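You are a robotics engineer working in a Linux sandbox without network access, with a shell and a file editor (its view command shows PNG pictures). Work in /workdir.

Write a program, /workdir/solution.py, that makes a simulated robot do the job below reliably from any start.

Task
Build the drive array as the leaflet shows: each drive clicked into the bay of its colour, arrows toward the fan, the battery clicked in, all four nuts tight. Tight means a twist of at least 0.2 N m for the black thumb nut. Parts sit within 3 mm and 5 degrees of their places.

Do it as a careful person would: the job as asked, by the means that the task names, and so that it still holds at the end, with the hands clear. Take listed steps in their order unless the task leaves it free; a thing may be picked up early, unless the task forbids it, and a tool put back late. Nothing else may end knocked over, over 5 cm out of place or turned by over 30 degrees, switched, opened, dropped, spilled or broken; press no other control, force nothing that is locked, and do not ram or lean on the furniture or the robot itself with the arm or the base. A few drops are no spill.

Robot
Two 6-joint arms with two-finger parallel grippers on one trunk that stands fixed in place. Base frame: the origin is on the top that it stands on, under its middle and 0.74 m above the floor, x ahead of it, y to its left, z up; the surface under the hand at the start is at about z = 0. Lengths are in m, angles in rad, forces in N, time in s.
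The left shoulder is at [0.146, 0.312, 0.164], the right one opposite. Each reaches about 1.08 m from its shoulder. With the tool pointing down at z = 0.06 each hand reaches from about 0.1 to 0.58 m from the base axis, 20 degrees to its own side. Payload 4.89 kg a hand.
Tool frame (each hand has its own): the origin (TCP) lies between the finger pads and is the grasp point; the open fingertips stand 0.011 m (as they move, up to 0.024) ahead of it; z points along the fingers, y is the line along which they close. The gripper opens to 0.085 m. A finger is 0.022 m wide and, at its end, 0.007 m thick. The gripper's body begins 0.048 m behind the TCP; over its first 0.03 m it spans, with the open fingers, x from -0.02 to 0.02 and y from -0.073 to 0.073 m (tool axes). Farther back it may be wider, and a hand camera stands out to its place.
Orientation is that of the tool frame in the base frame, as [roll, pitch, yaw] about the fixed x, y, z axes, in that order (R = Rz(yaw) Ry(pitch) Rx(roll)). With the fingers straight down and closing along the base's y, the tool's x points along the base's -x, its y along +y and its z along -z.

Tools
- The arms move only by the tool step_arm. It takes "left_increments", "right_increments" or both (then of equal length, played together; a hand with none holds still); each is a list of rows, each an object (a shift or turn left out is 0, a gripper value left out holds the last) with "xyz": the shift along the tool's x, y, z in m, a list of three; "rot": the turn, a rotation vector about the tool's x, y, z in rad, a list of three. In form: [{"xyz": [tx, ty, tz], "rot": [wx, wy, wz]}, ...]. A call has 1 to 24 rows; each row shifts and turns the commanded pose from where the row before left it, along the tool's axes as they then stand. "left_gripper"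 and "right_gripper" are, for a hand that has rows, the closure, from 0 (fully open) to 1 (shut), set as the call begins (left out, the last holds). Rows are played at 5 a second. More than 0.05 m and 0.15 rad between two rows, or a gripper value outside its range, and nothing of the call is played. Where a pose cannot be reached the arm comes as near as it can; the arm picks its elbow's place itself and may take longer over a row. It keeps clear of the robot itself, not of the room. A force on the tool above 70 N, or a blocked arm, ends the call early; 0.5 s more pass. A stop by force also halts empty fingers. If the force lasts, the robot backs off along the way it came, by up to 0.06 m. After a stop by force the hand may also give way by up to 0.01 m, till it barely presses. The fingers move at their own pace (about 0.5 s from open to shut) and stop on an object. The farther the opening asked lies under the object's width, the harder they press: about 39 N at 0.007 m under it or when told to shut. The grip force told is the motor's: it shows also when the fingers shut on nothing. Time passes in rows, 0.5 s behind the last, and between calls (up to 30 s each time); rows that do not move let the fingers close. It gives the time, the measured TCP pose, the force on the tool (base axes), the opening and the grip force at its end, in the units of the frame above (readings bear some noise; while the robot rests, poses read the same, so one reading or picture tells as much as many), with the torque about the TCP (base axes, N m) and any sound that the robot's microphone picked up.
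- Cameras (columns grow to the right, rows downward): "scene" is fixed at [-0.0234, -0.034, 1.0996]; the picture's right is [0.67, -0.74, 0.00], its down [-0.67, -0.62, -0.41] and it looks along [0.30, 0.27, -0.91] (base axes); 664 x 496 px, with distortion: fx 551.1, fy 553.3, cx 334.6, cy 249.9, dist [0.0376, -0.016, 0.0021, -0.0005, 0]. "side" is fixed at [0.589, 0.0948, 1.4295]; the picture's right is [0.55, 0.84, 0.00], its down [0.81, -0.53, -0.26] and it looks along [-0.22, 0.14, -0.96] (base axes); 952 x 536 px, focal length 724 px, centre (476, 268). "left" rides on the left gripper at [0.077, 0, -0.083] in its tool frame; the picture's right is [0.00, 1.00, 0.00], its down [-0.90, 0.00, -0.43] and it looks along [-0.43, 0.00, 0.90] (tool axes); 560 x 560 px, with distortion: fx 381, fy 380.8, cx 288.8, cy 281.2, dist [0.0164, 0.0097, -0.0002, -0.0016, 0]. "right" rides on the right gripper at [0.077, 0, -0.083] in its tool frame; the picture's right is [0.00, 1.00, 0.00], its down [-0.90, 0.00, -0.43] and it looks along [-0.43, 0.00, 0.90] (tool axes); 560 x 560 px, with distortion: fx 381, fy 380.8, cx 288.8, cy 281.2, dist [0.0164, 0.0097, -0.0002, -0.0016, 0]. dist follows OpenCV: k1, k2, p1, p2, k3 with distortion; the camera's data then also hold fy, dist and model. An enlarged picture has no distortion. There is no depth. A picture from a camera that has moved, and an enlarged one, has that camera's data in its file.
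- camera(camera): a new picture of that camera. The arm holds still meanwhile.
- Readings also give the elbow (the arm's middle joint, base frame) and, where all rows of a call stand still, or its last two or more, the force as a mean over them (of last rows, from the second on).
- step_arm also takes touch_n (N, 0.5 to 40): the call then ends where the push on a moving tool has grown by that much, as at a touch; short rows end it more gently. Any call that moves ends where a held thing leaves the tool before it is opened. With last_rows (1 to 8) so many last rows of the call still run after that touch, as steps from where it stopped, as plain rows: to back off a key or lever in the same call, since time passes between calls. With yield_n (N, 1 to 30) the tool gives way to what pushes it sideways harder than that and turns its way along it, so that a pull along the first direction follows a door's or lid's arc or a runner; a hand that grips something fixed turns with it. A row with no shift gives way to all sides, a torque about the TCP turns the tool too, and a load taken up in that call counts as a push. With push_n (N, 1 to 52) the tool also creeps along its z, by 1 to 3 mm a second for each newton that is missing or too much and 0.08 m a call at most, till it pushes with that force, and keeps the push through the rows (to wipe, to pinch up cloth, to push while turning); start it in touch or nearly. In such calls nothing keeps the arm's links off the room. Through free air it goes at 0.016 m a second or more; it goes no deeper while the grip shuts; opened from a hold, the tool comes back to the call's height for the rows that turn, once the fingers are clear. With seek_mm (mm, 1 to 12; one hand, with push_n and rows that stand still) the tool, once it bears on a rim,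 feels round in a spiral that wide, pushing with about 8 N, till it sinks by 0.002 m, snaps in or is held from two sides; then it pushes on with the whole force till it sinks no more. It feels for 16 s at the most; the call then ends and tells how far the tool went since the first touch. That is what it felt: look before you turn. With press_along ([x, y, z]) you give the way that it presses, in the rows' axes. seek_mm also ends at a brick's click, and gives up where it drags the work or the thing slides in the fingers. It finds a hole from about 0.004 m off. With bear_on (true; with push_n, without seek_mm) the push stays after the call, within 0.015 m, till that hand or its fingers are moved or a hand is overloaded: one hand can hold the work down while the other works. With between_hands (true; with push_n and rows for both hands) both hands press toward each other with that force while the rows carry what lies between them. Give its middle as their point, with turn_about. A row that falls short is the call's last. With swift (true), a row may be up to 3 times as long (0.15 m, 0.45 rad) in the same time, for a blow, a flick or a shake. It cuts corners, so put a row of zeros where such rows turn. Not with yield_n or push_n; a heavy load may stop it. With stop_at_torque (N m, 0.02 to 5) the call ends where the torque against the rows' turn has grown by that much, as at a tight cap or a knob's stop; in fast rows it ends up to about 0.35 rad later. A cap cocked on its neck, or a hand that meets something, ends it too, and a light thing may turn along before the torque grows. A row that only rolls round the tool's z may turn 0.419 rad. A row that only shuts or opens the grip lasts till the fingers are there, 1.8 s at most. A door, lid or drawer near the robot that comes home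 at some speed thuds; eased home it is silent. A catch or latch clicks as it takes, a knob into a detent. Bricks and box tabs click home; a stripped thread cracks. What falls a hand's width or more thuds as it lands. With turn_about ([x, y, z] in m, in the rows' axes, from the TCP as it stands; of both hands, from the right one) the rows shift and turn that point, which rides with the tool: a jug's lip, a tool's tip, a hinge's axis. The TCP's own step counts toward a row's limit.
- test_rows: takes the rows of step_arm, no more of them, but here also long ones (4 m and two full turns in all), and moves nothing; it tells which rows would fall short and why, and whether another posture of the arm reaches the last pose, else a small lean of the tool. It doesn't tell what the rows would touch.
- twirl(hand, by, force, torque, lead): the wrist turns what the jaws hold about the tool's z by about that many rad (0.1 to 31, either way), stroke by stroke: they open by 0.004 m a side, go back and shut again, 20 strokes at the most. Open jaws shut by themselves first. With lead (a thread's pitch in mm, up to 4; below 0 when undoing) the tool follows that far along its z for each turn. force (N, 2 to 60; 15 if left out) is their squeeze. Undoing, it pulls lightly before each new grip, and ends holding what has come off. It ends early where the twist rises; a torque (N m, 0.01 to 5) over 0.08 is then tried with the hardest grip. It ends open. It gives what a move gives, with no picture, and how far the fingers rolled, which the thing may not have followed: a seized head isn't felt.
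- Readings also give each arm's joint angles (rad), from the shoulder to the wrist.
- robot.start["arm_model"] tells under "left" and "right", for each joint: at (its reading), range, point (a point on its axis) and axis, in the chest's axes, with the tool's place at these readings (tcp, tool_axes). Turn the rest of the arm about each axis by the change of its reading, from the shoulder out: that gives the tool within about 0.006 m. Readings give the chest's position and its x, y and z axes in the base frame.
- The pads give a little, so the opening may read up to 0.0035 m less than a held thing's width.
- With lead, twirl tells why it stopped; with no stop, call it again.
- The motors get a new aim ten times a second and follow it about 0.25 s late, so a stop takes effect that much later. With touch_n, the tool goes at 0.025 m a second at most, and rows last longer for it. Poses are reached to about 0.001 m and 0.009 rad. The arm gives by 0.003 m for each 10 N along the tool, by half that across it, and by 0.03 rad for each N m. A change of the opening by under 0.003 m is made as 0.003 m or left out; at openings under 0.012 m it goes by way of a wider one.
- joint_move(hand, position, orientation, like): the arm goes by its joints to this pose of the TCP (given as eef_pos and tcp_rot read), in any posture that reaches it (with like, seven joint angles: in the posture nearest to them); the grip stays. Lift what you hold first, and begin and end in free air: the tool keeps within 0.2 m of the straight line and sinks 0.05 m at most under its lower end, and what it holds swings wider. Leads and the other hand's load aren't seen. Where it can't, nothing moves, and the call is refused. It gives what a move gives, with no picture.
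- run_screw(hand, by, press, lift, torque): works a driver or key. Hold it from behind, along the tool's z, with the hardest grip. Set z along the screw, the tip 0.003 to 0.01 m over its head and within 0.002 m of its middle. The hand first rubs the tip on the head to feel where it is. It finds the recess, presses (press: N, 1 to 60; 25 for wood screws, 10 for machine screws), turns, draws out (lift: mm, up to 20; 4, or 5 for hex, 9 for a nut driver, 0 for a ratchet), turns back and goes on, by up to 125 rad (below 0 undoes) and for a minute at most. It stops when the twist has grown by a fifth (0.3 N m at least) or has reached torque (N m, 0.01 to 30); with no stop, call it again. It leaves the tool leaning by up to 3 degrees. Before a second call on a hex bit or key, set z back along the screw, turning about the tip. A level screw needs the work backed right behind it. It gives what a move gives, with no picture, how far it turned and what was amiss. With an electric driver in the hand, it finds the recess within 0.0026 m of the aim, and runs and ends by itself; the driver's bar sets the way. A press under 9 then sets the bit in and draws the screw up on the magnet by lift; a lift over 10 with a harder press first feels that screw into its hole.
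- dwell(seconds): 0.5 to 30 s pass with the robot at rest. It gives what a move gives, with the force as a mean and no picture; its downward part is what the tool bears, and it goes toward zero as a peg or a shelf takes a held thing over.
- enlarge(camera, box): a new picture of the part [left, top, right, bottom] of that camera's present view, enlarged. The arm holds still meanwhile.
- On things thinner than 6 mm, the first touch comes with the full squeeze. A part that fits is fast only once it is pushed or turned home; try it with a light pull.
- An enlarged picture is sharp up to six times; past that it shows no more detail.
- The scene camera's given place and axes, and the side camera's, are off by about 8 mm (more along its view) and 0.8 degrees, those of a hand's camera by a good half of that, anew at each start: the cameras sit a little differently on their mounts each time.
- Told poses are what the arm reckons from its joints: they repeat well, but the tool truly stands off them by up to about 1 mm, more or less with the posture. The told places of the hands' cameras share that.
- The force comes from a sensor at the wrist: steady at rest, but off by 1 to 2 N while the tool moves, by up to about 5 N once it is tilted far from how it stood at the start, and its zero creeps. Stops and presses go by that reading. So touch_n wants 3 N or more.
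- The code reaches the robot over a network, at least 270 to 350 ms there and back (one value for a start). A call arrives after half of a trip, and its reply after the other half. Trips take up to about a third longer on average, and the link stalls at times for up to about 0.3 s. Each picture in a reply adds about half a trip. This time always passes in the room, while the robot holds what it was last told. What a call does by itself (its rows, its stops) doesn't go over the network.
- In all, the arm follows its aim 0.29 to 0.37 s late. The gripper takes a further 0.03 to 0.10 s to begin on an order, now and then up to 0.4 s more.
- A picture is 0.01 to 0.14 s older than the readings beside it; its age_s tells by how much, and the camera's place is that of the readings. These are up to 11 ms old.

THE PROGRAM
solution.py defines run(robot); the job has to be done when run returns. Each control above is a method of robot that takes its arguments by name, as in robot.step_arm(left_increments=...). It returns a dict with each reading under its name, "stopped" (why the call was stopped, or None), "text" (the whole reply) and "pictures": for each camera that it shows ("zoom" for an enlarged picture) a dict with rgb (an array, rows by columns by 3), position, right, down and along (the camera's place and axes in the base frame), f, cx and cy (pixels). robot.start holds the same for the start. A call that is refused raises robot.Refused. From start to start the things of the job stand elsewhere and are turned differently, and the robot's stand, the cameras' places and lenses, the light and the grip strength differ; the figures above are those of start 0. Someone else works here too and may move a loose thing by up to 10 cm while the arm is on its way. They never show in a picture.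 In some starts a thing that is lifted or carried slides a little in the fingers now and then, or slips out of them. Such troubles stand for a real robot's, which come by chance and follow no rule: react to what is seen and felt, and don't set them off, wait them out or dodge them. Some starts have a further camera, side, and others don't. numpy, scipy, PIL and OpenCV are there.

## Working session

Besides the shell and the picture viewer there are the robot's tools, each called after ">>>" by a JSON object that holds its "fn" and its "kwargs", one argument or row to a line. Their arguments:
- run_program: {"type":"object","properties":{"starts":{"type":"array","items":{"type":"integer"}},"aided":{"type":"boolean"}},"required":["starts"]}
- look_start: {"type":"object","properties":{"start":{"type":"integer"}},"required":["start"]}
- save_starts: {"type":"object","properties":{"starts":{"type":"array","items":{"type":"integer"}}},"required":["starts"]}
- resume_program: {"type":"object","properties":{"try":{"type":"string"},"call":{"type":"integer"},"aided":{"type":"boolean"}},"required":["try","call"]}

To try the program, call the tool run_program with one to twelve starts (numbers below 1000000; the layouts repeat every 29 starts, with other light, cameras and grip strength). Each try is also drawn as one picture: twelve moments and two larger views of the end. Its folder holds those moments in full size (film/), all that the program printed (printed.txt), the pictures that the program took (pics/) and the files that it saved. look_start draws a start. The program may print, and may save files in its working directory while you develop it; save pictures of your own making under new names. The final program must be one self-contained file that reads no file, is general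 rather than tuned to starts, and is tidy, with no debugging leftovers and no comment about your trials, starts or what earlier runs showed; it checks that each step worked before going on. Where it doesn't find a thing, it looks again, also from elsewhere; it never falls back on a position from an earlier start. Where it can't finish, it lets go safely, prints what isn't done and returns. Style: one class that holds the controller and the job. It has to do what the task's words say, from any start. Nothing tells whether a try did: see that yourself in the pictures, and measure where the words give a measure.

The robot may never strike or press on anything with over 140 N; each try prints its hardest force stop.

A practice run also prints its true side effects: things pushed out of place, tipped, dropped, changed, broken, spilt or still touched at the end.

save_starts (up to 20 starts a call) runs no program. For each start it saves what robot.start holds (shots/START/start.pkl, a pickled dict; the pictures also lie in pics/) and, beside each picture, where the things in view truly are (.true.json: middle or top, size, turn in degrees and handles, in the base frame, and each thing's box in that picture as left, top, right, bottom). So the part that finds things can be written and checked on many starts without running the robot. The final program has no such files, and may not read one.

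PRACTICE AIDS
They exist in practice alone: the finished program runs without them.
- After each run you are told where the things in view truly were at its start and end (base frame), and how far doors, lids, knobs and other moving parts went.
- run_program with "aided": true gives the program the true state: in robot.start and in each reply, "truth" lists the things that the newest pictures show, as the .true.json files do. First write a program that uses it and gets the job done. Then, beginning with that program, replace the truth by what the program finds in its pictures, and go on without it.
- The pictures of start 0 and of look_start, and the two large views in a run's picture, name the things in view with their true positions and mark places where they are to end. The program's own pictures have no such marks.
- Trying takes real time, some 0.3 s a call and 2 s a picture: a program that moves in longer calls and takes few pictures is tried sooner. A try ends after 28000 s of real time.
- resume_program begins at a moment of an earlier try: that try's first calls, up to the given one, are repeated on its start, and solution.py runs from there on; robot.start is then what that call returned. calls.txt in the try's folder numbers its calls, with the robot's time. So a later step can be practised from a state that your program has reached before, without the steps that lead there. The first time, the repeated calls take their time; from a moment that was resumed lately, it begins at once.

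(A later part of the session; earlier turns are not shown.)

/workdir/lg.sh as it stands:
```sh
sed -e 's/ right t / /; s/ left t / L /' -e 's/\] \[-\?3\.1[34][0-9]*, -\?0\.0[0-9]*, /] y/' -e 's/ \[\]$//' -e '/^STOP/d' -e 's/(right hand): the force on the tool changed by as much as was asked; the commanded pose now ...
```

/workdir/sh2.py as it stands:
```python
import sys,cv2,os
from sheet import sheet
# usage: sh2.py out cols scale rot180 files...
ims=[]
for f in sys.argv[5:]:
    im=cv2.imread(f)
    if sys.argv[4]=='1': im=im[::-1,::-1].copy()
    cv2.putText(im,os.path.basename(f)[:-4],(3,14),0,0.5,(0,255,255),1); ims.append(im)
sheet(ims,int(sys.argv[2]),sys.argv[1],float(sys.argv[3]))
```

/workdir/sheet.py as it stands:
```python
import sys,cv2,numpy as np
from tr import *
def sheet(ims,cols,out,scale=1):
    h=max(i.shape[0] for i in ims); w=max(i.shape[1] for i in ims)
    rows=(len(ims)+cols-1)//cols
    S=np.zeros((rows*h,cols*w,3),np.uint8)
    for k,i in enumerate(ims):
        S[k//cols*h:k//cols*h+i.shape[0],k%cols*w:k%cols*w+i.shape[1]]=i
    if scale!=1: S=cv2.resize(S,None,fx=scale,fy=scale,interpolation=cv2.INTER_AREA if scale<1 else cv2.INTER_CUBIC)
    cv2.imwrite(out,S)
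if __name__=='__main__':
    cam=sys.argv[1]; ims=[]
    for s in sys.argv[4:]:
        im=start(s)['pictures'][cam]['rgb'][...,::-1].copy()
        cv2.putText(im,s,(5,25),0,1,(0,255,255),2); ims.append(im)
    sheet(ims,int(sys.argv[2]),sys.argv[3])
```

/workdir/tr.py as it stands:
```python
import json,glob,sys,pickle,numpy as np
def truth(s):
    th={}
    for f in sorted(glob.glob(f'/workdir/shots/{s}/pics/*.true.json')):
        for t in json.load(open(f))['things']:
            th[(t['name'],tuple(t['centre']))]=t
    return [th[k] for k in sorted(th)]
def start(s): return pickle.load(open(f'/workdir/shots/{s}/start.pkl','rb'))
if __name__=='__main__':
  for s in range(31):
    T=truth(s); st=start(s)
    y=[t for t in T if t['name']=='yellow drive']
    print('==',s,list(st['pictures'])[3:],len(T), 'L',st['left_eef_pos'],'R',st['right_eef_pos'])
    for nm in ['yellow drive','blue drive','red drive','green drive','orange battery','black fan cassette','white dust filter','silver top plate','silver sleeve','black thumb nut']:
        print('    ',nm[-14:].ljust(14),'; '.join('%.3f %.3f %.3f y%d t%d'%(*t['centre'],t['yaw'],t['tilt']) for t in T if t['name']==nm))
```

View /workdir/v/a.png

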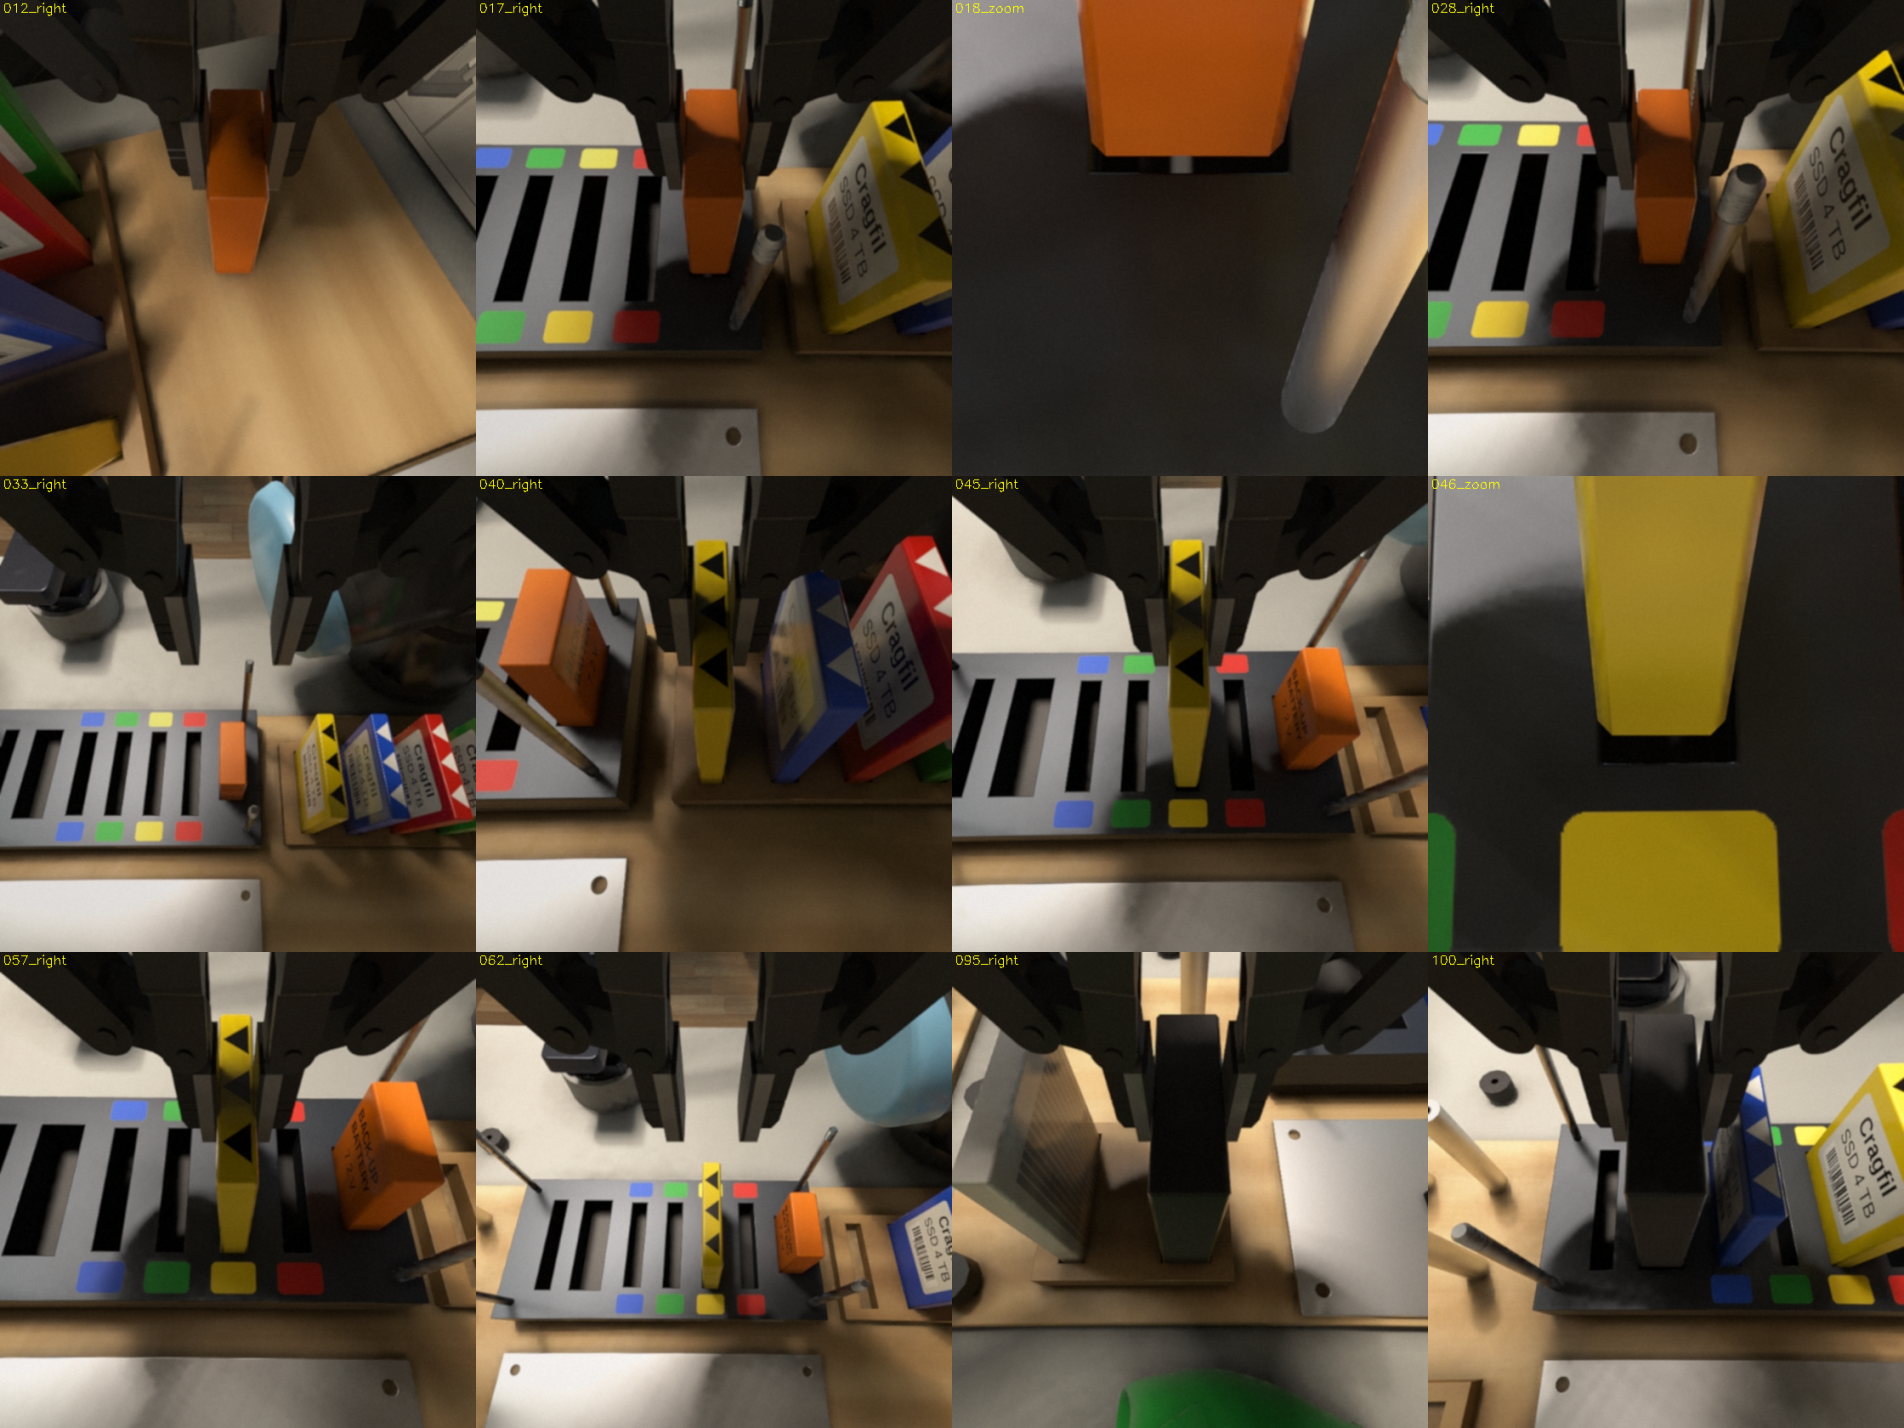

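View /workdir/v/b.png

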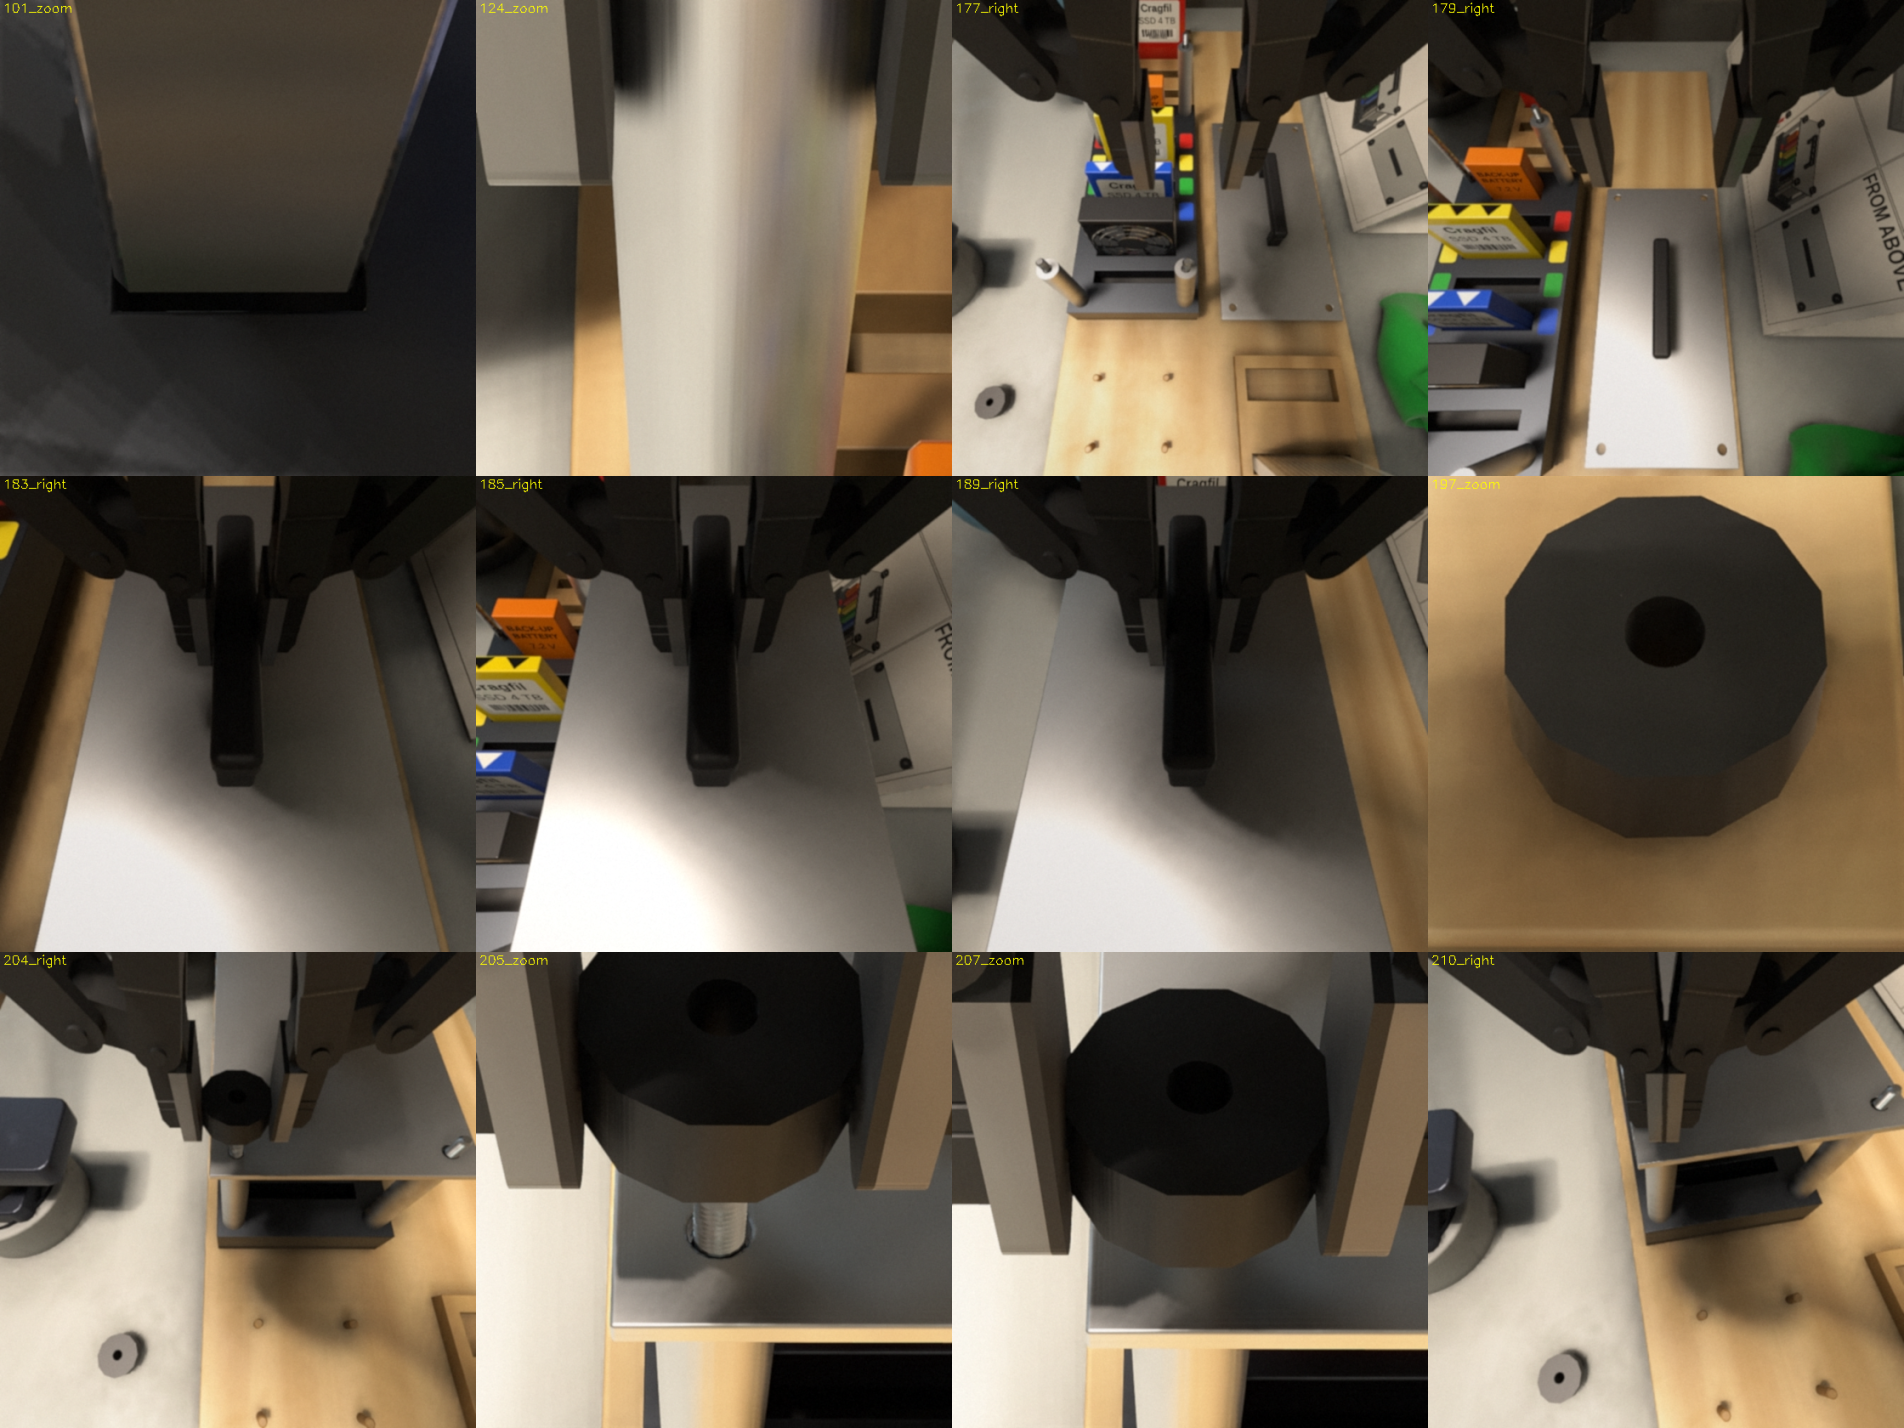

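```bash
cd /workdir; ls v runs; ls runs/00[1-5]*/pics | head -80; cat runs/007_start1/log.txt | ./lg.sh /dev/stdin | sed -n 1,30p
```

```text
runs:
003_start1
004_start1
005_start1
006_start1
006_start14
006_start15
006_start4
007_start1

v:
a.png
b.png
ba1.pkl
ba14.pkl
ba15.pkl
ba4.pkl
c.png
runs/003_start1/pics:
000_left.json
000_left.png
000_right.json
000_right.png
000_scene.json
000_scene.png
000_side.json
000_side.png
005_left.json
005_left.png
006_zoom.json
006_zoom.png
007_zoom.json
007_zoom.png
008_zoom.json
008_zoom.png
009_zoom.json
009_zoom.png
011_left.json
011_left.png
012_zoom.json
012_zoom.png
015_left.json
015_left.png
019_right.json
019_right.png
020_scene.json
020_scene.png

runs/004_start1/pics:
000_left.json
000_left.png
000_right.json
000_right.png
000_scene.json
000_scene.png
000_side.json
000_side.png
025_zoom.json
025_zoom.png
026_zoom.json
026_zoom.png
027_zoom.json
027_zoom.png
028_zoom.json
028_zoom.png
029_zoom.json
029_zoom.png
032_zoom.json
032_zoom.png
033_zoom.json
033_zoom.png
034_zoom.json
034_zoom.png
035_zoom.json
035_zoom.png
036_zoom.json
036_zoom.png
039_zoom.json
039_zoom.png
040_zoom.json
040_zoom.png
041_zoom.json
041_zoom.png
042_zoom.json
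042_zoom.png
043_zoom.json
043_zoom.png
046_zoom.json
046_zoom.png
047_zoom.json
047_zoom.png
048_zoom.json
048_zoom.png
049_zoom.json
049_zoom.png
050_zoom.json
050_zoom.png
052_zoom.jsonbash: ./lg.sh: Permission denied
```

View /workdir/start0/pics/000_scene.png

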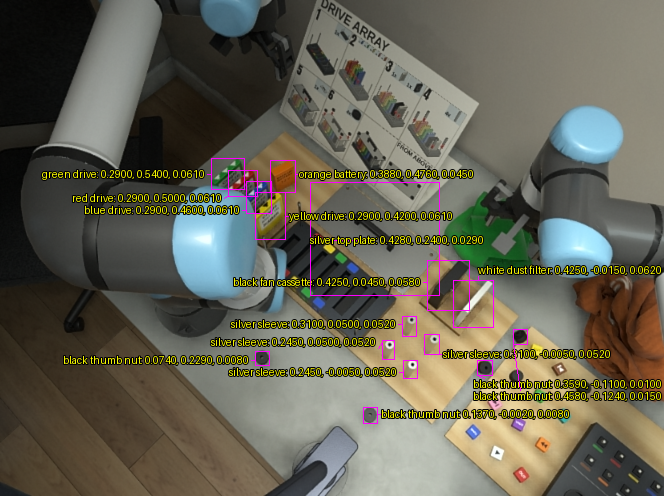

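```bash
cd /workdir; P=runs/003_start1/pics; python sh2.py v/a.png 3 1 1 $P/005_left.png $P/006_zoom.png $P/007_zoom.png $P/008_zoom.png $P/009_zoom.png $P/012_zoom.png; bash lg.sh runs/007_start1/log.txt | sed -n 1,32p
```

```text
 L 2.5 [0.4502 0.3998 0.3998] y-3.14] F [0.0 -0.5 -0.7] gap 0.0853 0.0
 L 4.6 [0.4699 0.42 0.6192] y-3.14] F [0.3 -0.5 -0.1] gap 0.0853 0.0
 8.0 [0.3505 -0.1 0.2804] y-1.644] F [0.3 0.2 0.1] gap 0.0853 0.1
 11.6 [0.2803 0.1001 0.2598] y-0.007] F [0.6 0.3 -0.3] gap 0.0853 0.1
===== orange battery
 15.5 [0.3496 0.3465 0.26] y-1.886] F [-0.2 0.3 0.5] gap 0.034 0.1
 17.5 [0.3499 0.3461 0.1152] y-1.885] F [0.0 -0.3 0.3] gap 0.034 0.1
 19.9 [0.3496 0.3462 0.0851] y-1.885] F [0.3 0.0 0.3] gap 0.034 0.0
 21.7 [0.3495 0.3462 0.0851] y-1.885] F [-0.4 0.3 0.7] gap 0.02 40.7
 24.0 [0.35 0.3466 0.2054] y-1.885] F [0.1 0.4 -1.0] gap 0.02 40.9
 28.0 [0.2276 0.2006 0.2646] y-0.007] F [0.3 0.7 -0.9] gap 0.02 40.6
 30.1 [0.2282 0.2 0.1248] y0.002] F [-0.2 -0.1 -0.8] gap 0.02 40.9
 33.5 [0.228 0.2001 0.1149] y0.002] F [-0.2 0.3 -0.7] gap 0.02 41.1
 35.1 [0.2277 0.2005 0.1098] y0.002] F [0.3 1.0 -4.2] gap 0.02 41.1 ["stopped in row 4 TOUCH"]
 36.7 [0.2276 0.2008 0.1111] y0.002] F [-0.7 -0.5 3.1] gap 0.02 41.0
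 38.2 [0.2276 0.2007 0.1103] y0.002] F [-0.5 -0.4 4.8] gap 0.02 40.8
 39.9 [0.2275 0.2007 0.1066] y0.002] F [-1.1 -0.7 2.5] gap 0.02 40.8
 41.5 [0.2277 0.2006 0.1047] y0.002] F [-0.8 -0.4 3.3] gap 0.02 40.7
 43.1 [0.2276 0.2006 0.104] y0.002] F [-1.1 -1.0 6.1] gap 0.02 40.9
TRUTH [([0.228 0.2 0.064] -90.0 1)]
 45.0 [0.2276 0.2005 0.1043] y0.002] F [0.4 0.4 -4.7] gap 0.02 40.7
 46.6 [0.2273 0.2006 0.1059] y0.002] F [-0.2 0.1 -0.1] gap 0.0281 0.1
 48.6 [0.2269 0.2008 0.2514] y0.002] F [-0.3 0.1 0.4] gap 0.0281 0.1
TRUTH [([0.228 0.2 0.065] -90.0 0)]
===== yellow drive
 50.3 [0.2334 0.2331 0.2562] y0.002] F [0.0 -0.5 0.0] gap 0.0281 0.1 ['right hand out of reach approached as far as the arm can: row 1 (row 1: the arm would meet the other arm; short by 0.003 m and 0.0 rad)']
 52.1 [0.2398 0.2697 0.1474] y-0.007] F [0.2 0.5 0.2] gap 0.0281 0.0
 54.5 [0.2403 0.2696 0.1171] y-0.007] F [-0.2 0.4 0.2] gap 0.0281 0.1
 56.4 [0.2402 0.2696 0.1173] y-0.007] F [-0.4 0.9 0.6] gap 0.0132 40.7
 58.7 [0.2404 0.2694 0.2376] y-0.007] F [0.2 0.2 -1.1] gap 0.0132 41.1
 60.7 [0.2268 0.1303 0.2651] y-0.007] F [0.5 0.8 -0.6] gap 0.0132 40.8
 62.6 [0.2271 0.1307 0.1574] y-0.007] F [-0.2 0.2 -0.1] gap 0.0132 40.7
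```

View /workdir/v/a.png

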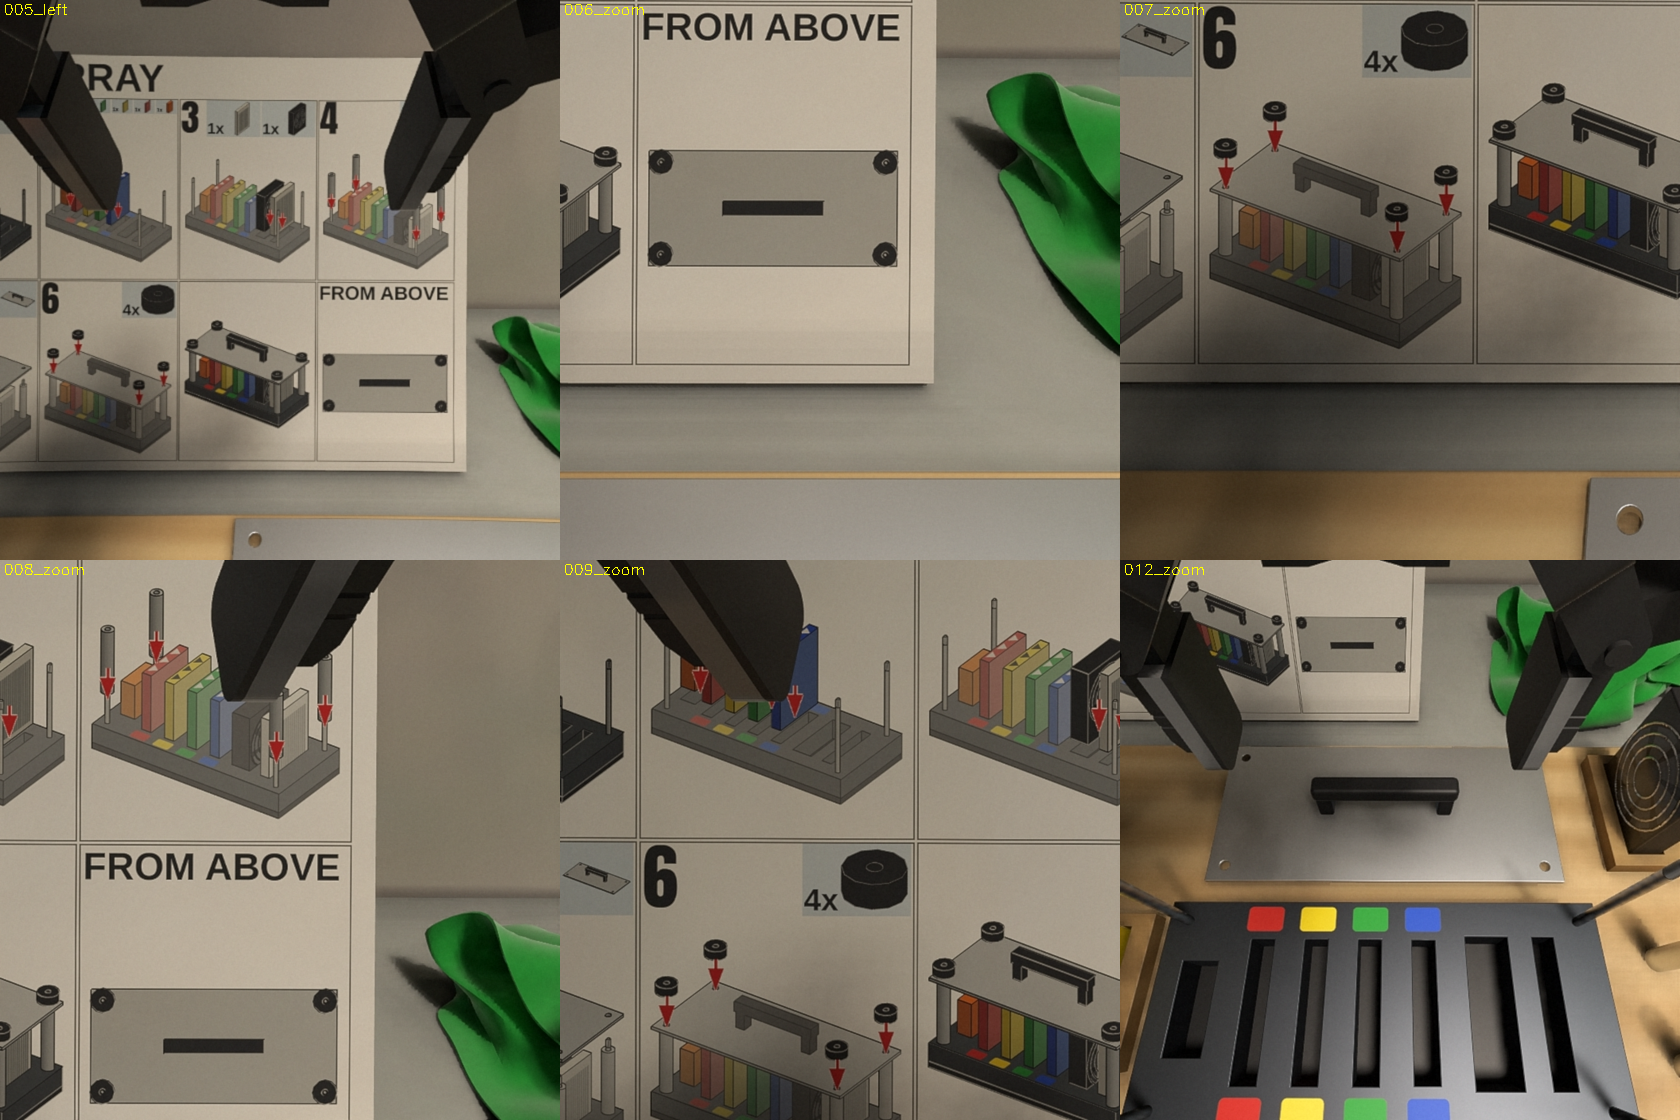

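```bash
cd /workdir; python -c "
from tr import *
import json
s=start(0)
print([k for k in s])
print(json.dumps(s['arm_model']))
for i in range(29):
    s=start(i); y=[t for t in truth(i) if t['name']=='yellow drive'][0]['centre']
    sc=s['pictures']['scene']
    print(i,np.round([y[0]-.0125,y[1]-.18],3),s['left_joint angles'][:2],s['left_eef_pos'],s['right_joint angles'][:2],s['right_eef_pos'],np.round(sc['position'],2),sc['rgb'].shape[:2],round(sc['f']))
"
```

```text
['stopped', 'text', 'clock', 'left_eef_pos', 'left_tcp_rot', 'left_force', 'left_torque', 'left_finger_gap', 'left_grip_force', 'left_joint angles', 'left_elbow', 'right_eef_pos', 'right_tcp_rot', 'right_force', 'right_torque', 'right_finger_gap', 'right_grip_force', 'right_joint angles', 'right_elbow', 'chest position', 'chest axes', 'pictures', 'arm_model']
{"left": {"at": [-0.66864, -0.27122, 0.0, 1.89578, 1.62508, 1.57062, -0.66672], "range": [[-2.96706, 2.96706], [-1.65806, 1.95477], [0.0, 0.0], [0.03491, 2.86234], [-1.15192, 4.76475], [-2.96706, 2.96706], [-3.05433, 3.05433]], "point": [[0.06, 0.42, 0.0], [0.1456, 0.3117, 0.0], [0.1456, 0.3117, 0.0], [-0.025, 0.3439, 0.4095], [0.2821, 0.5866, 0.3885], [0.3608, 0.4869, 0.3885], [0.4394, 0.549, 0.2886]], "axis": [[0.0, 0.0, -1.0], [-0.62, 0.7846, 0.0], [0.0, 0.0, 0.0], [-0.62, 0.7846, 0.0], [0.62, -0.7846, 0.0], [0.7846, 0.62, 0.0007], [-0.0007, -0.0003, 1.0]], "slides": [false, false, false, false, false, false, false], "tcp": [0.4395, 0.549, 0.1465], "tool_axes": [[-1.0, -0.0019, -0.0007], [-0.0019, 1.0, 0.0003], [0.0007, 0.0003, -1.0]]}, "right": {"at": [0.55938, 0.20193, 0.0, 1.51128, 1.71322, 1.57097, 0.55973], "range": [[-2.96706, 2.96706], [-1.65806, 1.95477], [0.0, 0.0], [0.03491, 2.86234], [-1.15192, 4.76475], [-2.96706, 2.96706], [-3.05433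, 3.05433]], "point": [[0.06, -0.42, 0.0], [-0.0132, -0.303, 0.0], [-0.0132, -0.303, 0.0], [0.1285, -0.3688, 0.4164], [0.4574, -0.1629, 0.3608], [0.39, -0.0553, 0.3608], [0.4748, -0.0022, 0.2608]], "axis": [[0.0, 0.0, 1.0], [-0.5306, 0.8476, 0.0], [0.0, 0.0, 0.0], [-0.5306, 0.8476, 0.0], [0.5306, -0.8476, 0.0], [-0.8476, -0.5306, 0.0], [0.0001, -0.0001, -1.0]], "slides": [false, false, false, false, false, false, false], "tcp": [0.4748, -0.0023, 0.1187], "tool_axes": [[-1.0, 0.0004, -0.0001], [0.0004, 1.0, -0.0001], [0.0001, -0.0001, -1.0]]}}
0 [0.277 0.24 ] [-0.668, -0.271] [0.4394, 0.5491, 0.3106] [0.559, 0.202] [0.4748, -0.0023, 0.2829] [-0.02 -0.03  1.1 ] (496, 664) 551
1 [0.227 0.09 ] [0.291, 0.127] [0.5442, 0.1362, 0.3595] [-0.098, 0.11] [0.6035, -0.3386, 0.2782] [-0.01 -0.1   1.14] (496, 664) 405
2 [0.227 0.09 ] [0.211, 0.058] [0.5307, 0.1822, 0.2738] [-0.058, -0.091] [0.5177, -0.3123, 0.299] [ 0.02 -0.03  1.07] (496, 664) 518
3 [0.277 0.09 ] [0.229, 0.066] [0.5338, 0.1723, 0.2981] [-0.096, -0.003] [0.5605, -0.333, 0.3309] [0.01 0.06 1.09] (496, 664) 573
4 [0.227 0.09 ] [0.36, 0.222] [0.5534, 0.0911, 0.2594] [-0.023, -0.183] [0.4769, -0.2954, 0.355] [-0.01  0.    1.14] (496, 664) 421
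5 [0.277 0.24 ] [-0.702, -0.173] [0.4666, 0.5882, 0.3337] [0.702, 0.119] [0.3873, 0.0314, 0.3171] [0.22 0.15 1.11] (496, 664) 481
6 [0.227 0.09 ] [0.25, 0.087] [0.5369, 0.1606, 0.3016] [-0.096, -0.049] [0.5421, -0.3308, 0.3537] [0.   0.01 1.12] (496, 664) 490
7 [0.227 0.09 ] [0.356, 0.209] [0.5526, 0.0933, 0.2782] [-0.014, -0.176] [0.4791, -0.292, 0.3475] [-0.05 -0.11  1.01] (496, 664) 475
8 [0.227 0.09 ] [0.164, -0.005] [0.5205, 0.2081, 0.3203] [-0.031, -0.194] [0.4742, -0.2993, 0.3434] [-0.03 -0.04  1.08] (496, 664) 436
9 [0.227 0.09 ] [0.353, 0.195] [0.5527, 0.0963, 0.3195] [-0.213, 0.096] [0.6093, -0.4012, 0.327] [-0.05 -0.03  1.17] (496, 664) 484
10 [0.277 0.24 ] [-0.684, -0.386] [0.4011, 0.5255, 0.3466] [0.431, 0.286] [0.5599, -0.0424, 0.333] [0.05 0.03 1.04] (496, 664) 443
11 [0.227 0.09 ] [0.307, 0.15] [0.5471, 0.125, 0.3033] [0.014, -0.15] [0.4865, -0.2798, 0.3353] [-0.1  -0.1   1.04] (496, 664) 458
12 [0.227 0.09 ] [0.316, 0.159] [0.5486, 0.1189, 0.3167] [-0.089, 0.145] [0.6219, -0.3353, 0.3133] [0.01 0.08 1.17] (496, 664) 379
13 [0.227 0.09 ] [0.391, 0.237] [0.5565, 0.0706, 0.3303] [-0.131, 0.105] [0.6063, -0.3567, 0.2961] [-0.01 -0.08  1.12] (496, 664) 466
14 [0.277 0.19 ] [-0.049, -0.206] [0.4696, 0.3061, 0.3095] [0.007, 0.255] [0.6534, -0.2818, 0.272] [-0.15 -0.19  1.44] (496, 664) 659
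15 [0.227 0.14 ] [-0.12, 0.157] [0.6292, 0.354, 0.3099] [0.024, 0.206] [0.6322, -0.2723, 0.2878] [-0.11  0.03  0.83] (496, 664) 308
16 [0.227 0.09 ] [0.096, 0.15] [0.6001, 0.2338, 0.3352] [-0.07, 0.047] [0.5766, -0.3219, 0.292] [-0.02 -0.18  1.12] (496, 664) 363
17 [0.277 0.14 ] [0.003, 0.049] [0.5714, 0.2842, 0.3658] [0.007, 0.257] [0.6538, -0.2818, 0.2716] [ 0.04 -0.03  1.1 ] (496, 664) 461
18 [0.277 0.19 ] [0.049, -0.117] [0.4948, 0.2646, 0.3202] [0.007, 0.255] [0.6533, -0.282, 0.2719] [0.07 0.17 1.12] (496, 664) 525
19 [0.227 0.09 ] [0.374, 0.314] [0.5904, 0.068, 0.2982] [-0.257, -0.175] [0.4985, -0.3968, 0.3162] [-0.   -0.13  1.06] (496, 664) 447
20 [0.277 0.24 ] [-0.443, -0.065] [0.5367, 0.4982, 0.326] [0.541, 0.169] [0.4744, -0.0145, 0.3477] [0.38 0.03 1.13] (496, 664) 509
21 [0.277 0.24 ] [-0.606, -0.89] [0.2611, 0.3962, 0.2778] [0.766, 0.199] [0.3814, 0.0754, 0.3655] [-0.   0.   1.1] (496, 664) 522
22 [0.277 0.19 ] [-0.22, 0.272] [0.6785, 0.4205, 0.2823] [0.007, 0.251] [0.6534, -0.2818, 0.2816] [-0.1   0.03  0.83] (496, 664) 259
23 [0.227 0.09 ] [0.422, 0.033] [0.4664, 0.0908, 0.361] [-0.304, 0.014] [0.5682, -0.4384, 0.2721] [-0.03 -0.08  1.16] (496, 664) 459
24 [0.227 0.09 ] [0.293, 0.143] [0.545, 0.1335, 0.2748] [0.07, -0.094] [0.5005, -0.2546, 0.3632] [-0.06 -0.03  1.08] (496, 664) 445
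25 [0.277 0.09 ] [0.119, 0.079] [0.5654, 0.2255, 0.3286] [-0.079, 0.066] [0.5791, -0.3258, 0.2592] [-0.01 -0.    1.06] (496, 664) 535
26 [0.277 0.24 ] [-0.314, -0.246] [0.4687, 0.412, 0.2914] [0.586, 0.225] [0.4743, 0.0156, 0.3229] [-0.09  0.06  1.08] (496, 664) 402
27 [0.227 0.09 ] [0.337, 0.18] [0.551, 0.106, 0.3151] [-0.202, -0.089] [0.5324, -0.3806, 0.3442] [-0.07 -0.18  1.15] (496, 664) 381
28 [0.227 0.09 ] [0.33, 0.415] [0.6424, 0.0786, 0.2721] [-0.23, 0.063] [0.5953, -0.4075, 0.3405] [-0.01 -0.05  1.11] (496, 664) 485
```

```bash
cd /workdir; python - <<'E'
from tr import *
from sheet import sheet
import cv2
ims=[]
for s in range(29):
    p=start(s)['pictures']
    if 'side' in p:
        im=cv2.resize(p['side']['rgb'][...,::-1],(480,300),interpolation=cv2.INTER_AREA); cv2.putText(im,str(s),(5,25),0,1,(0,255,255),2); ims.append(im)
print(len(ims)); sheet(ims[:16],4,'v/a.png')
E
```

```text
29
```

View /workdir/v/a.png

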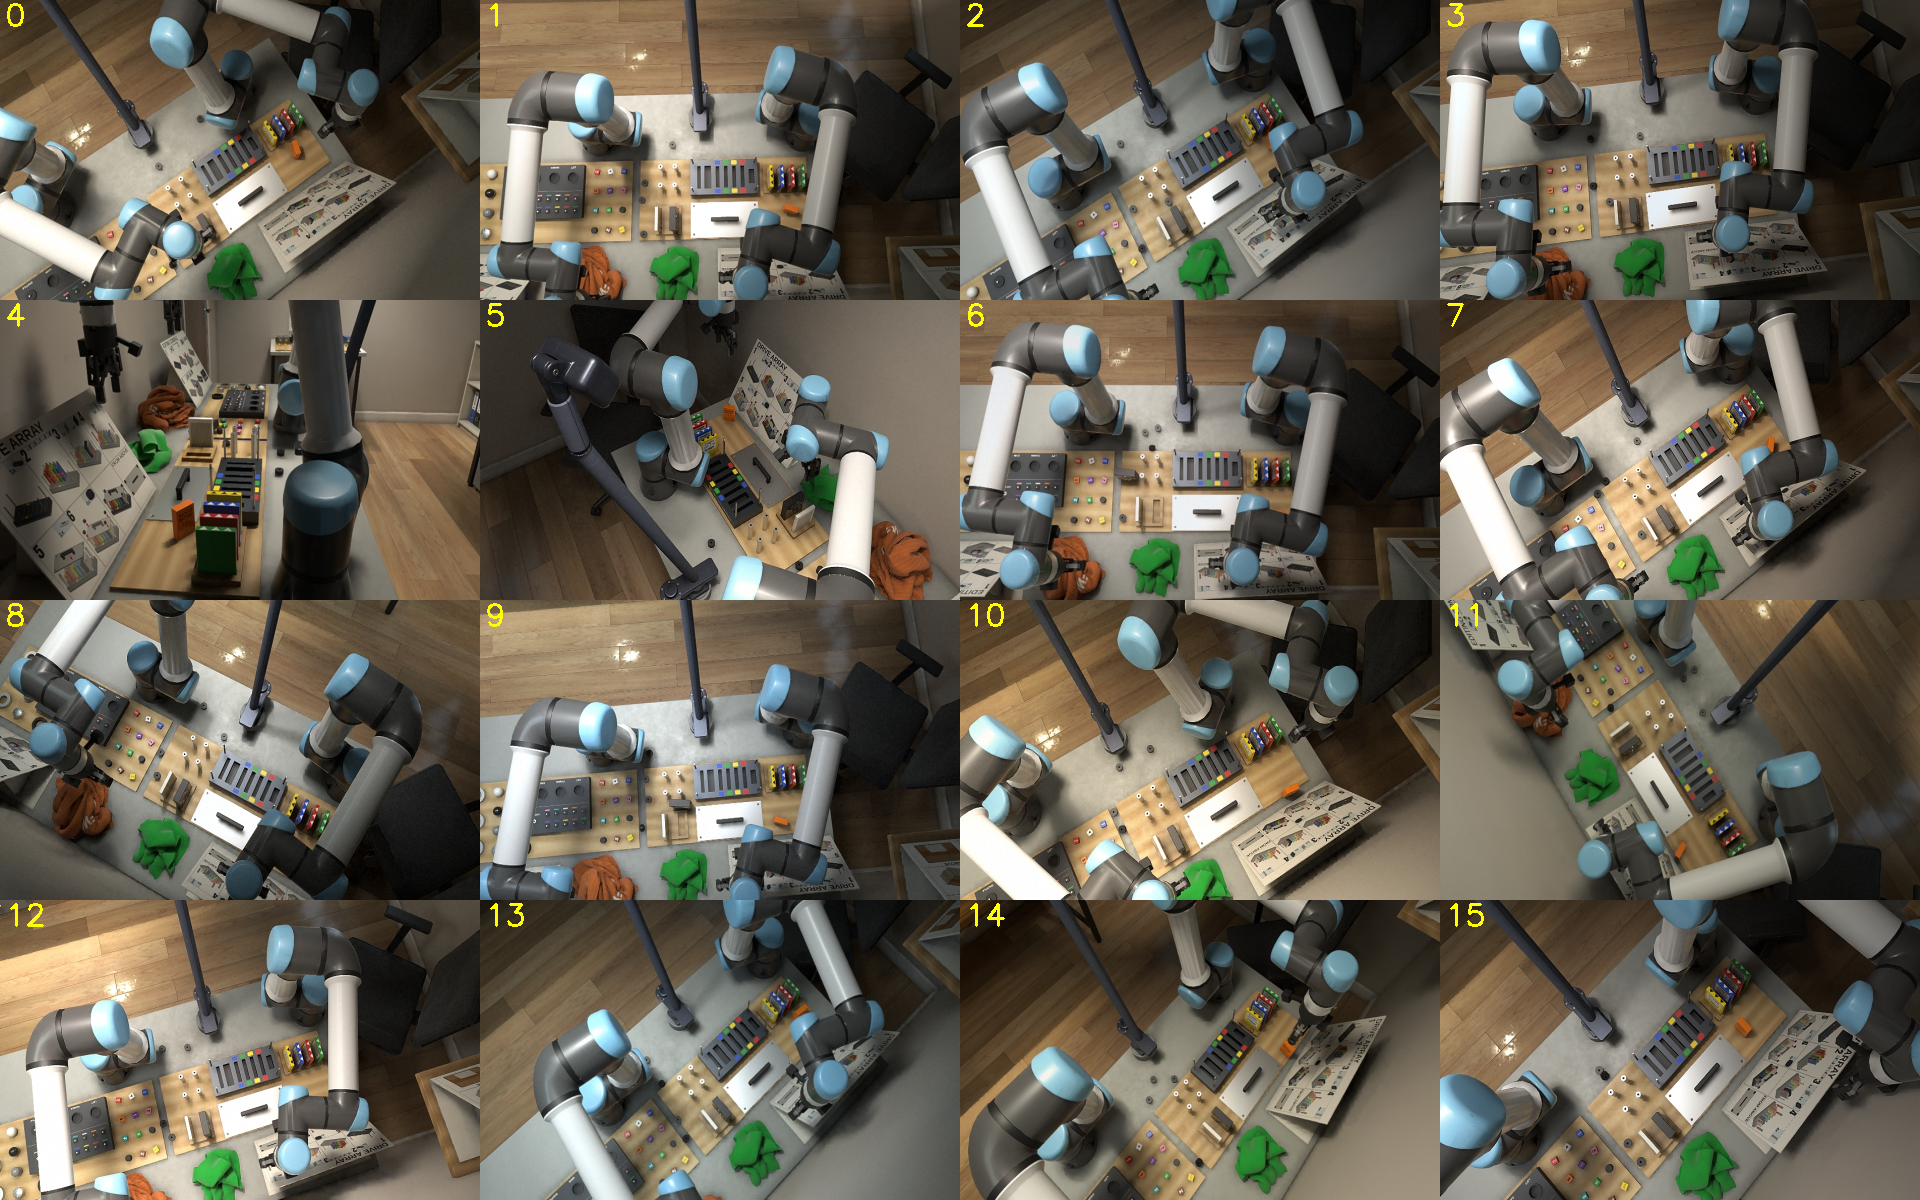

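```bash
cd /workdir; python - <<'E'
from tr import *
from sheet import sheet
import cv2
ims=[]
for s,c in((14,'side'),(14,'scene'),(4,'side'),(10,'side')):
    im=start(s)['pictures'][c]['rgb'][...,::-1].copy(); print(im.shape)
    ims.append(im)
sheet(ims,2,'v/a.png')
E
```

```text
(536, 952, 3)
(496, 664, 3)
(536, 952, 3)
(536, 952, 3)
```

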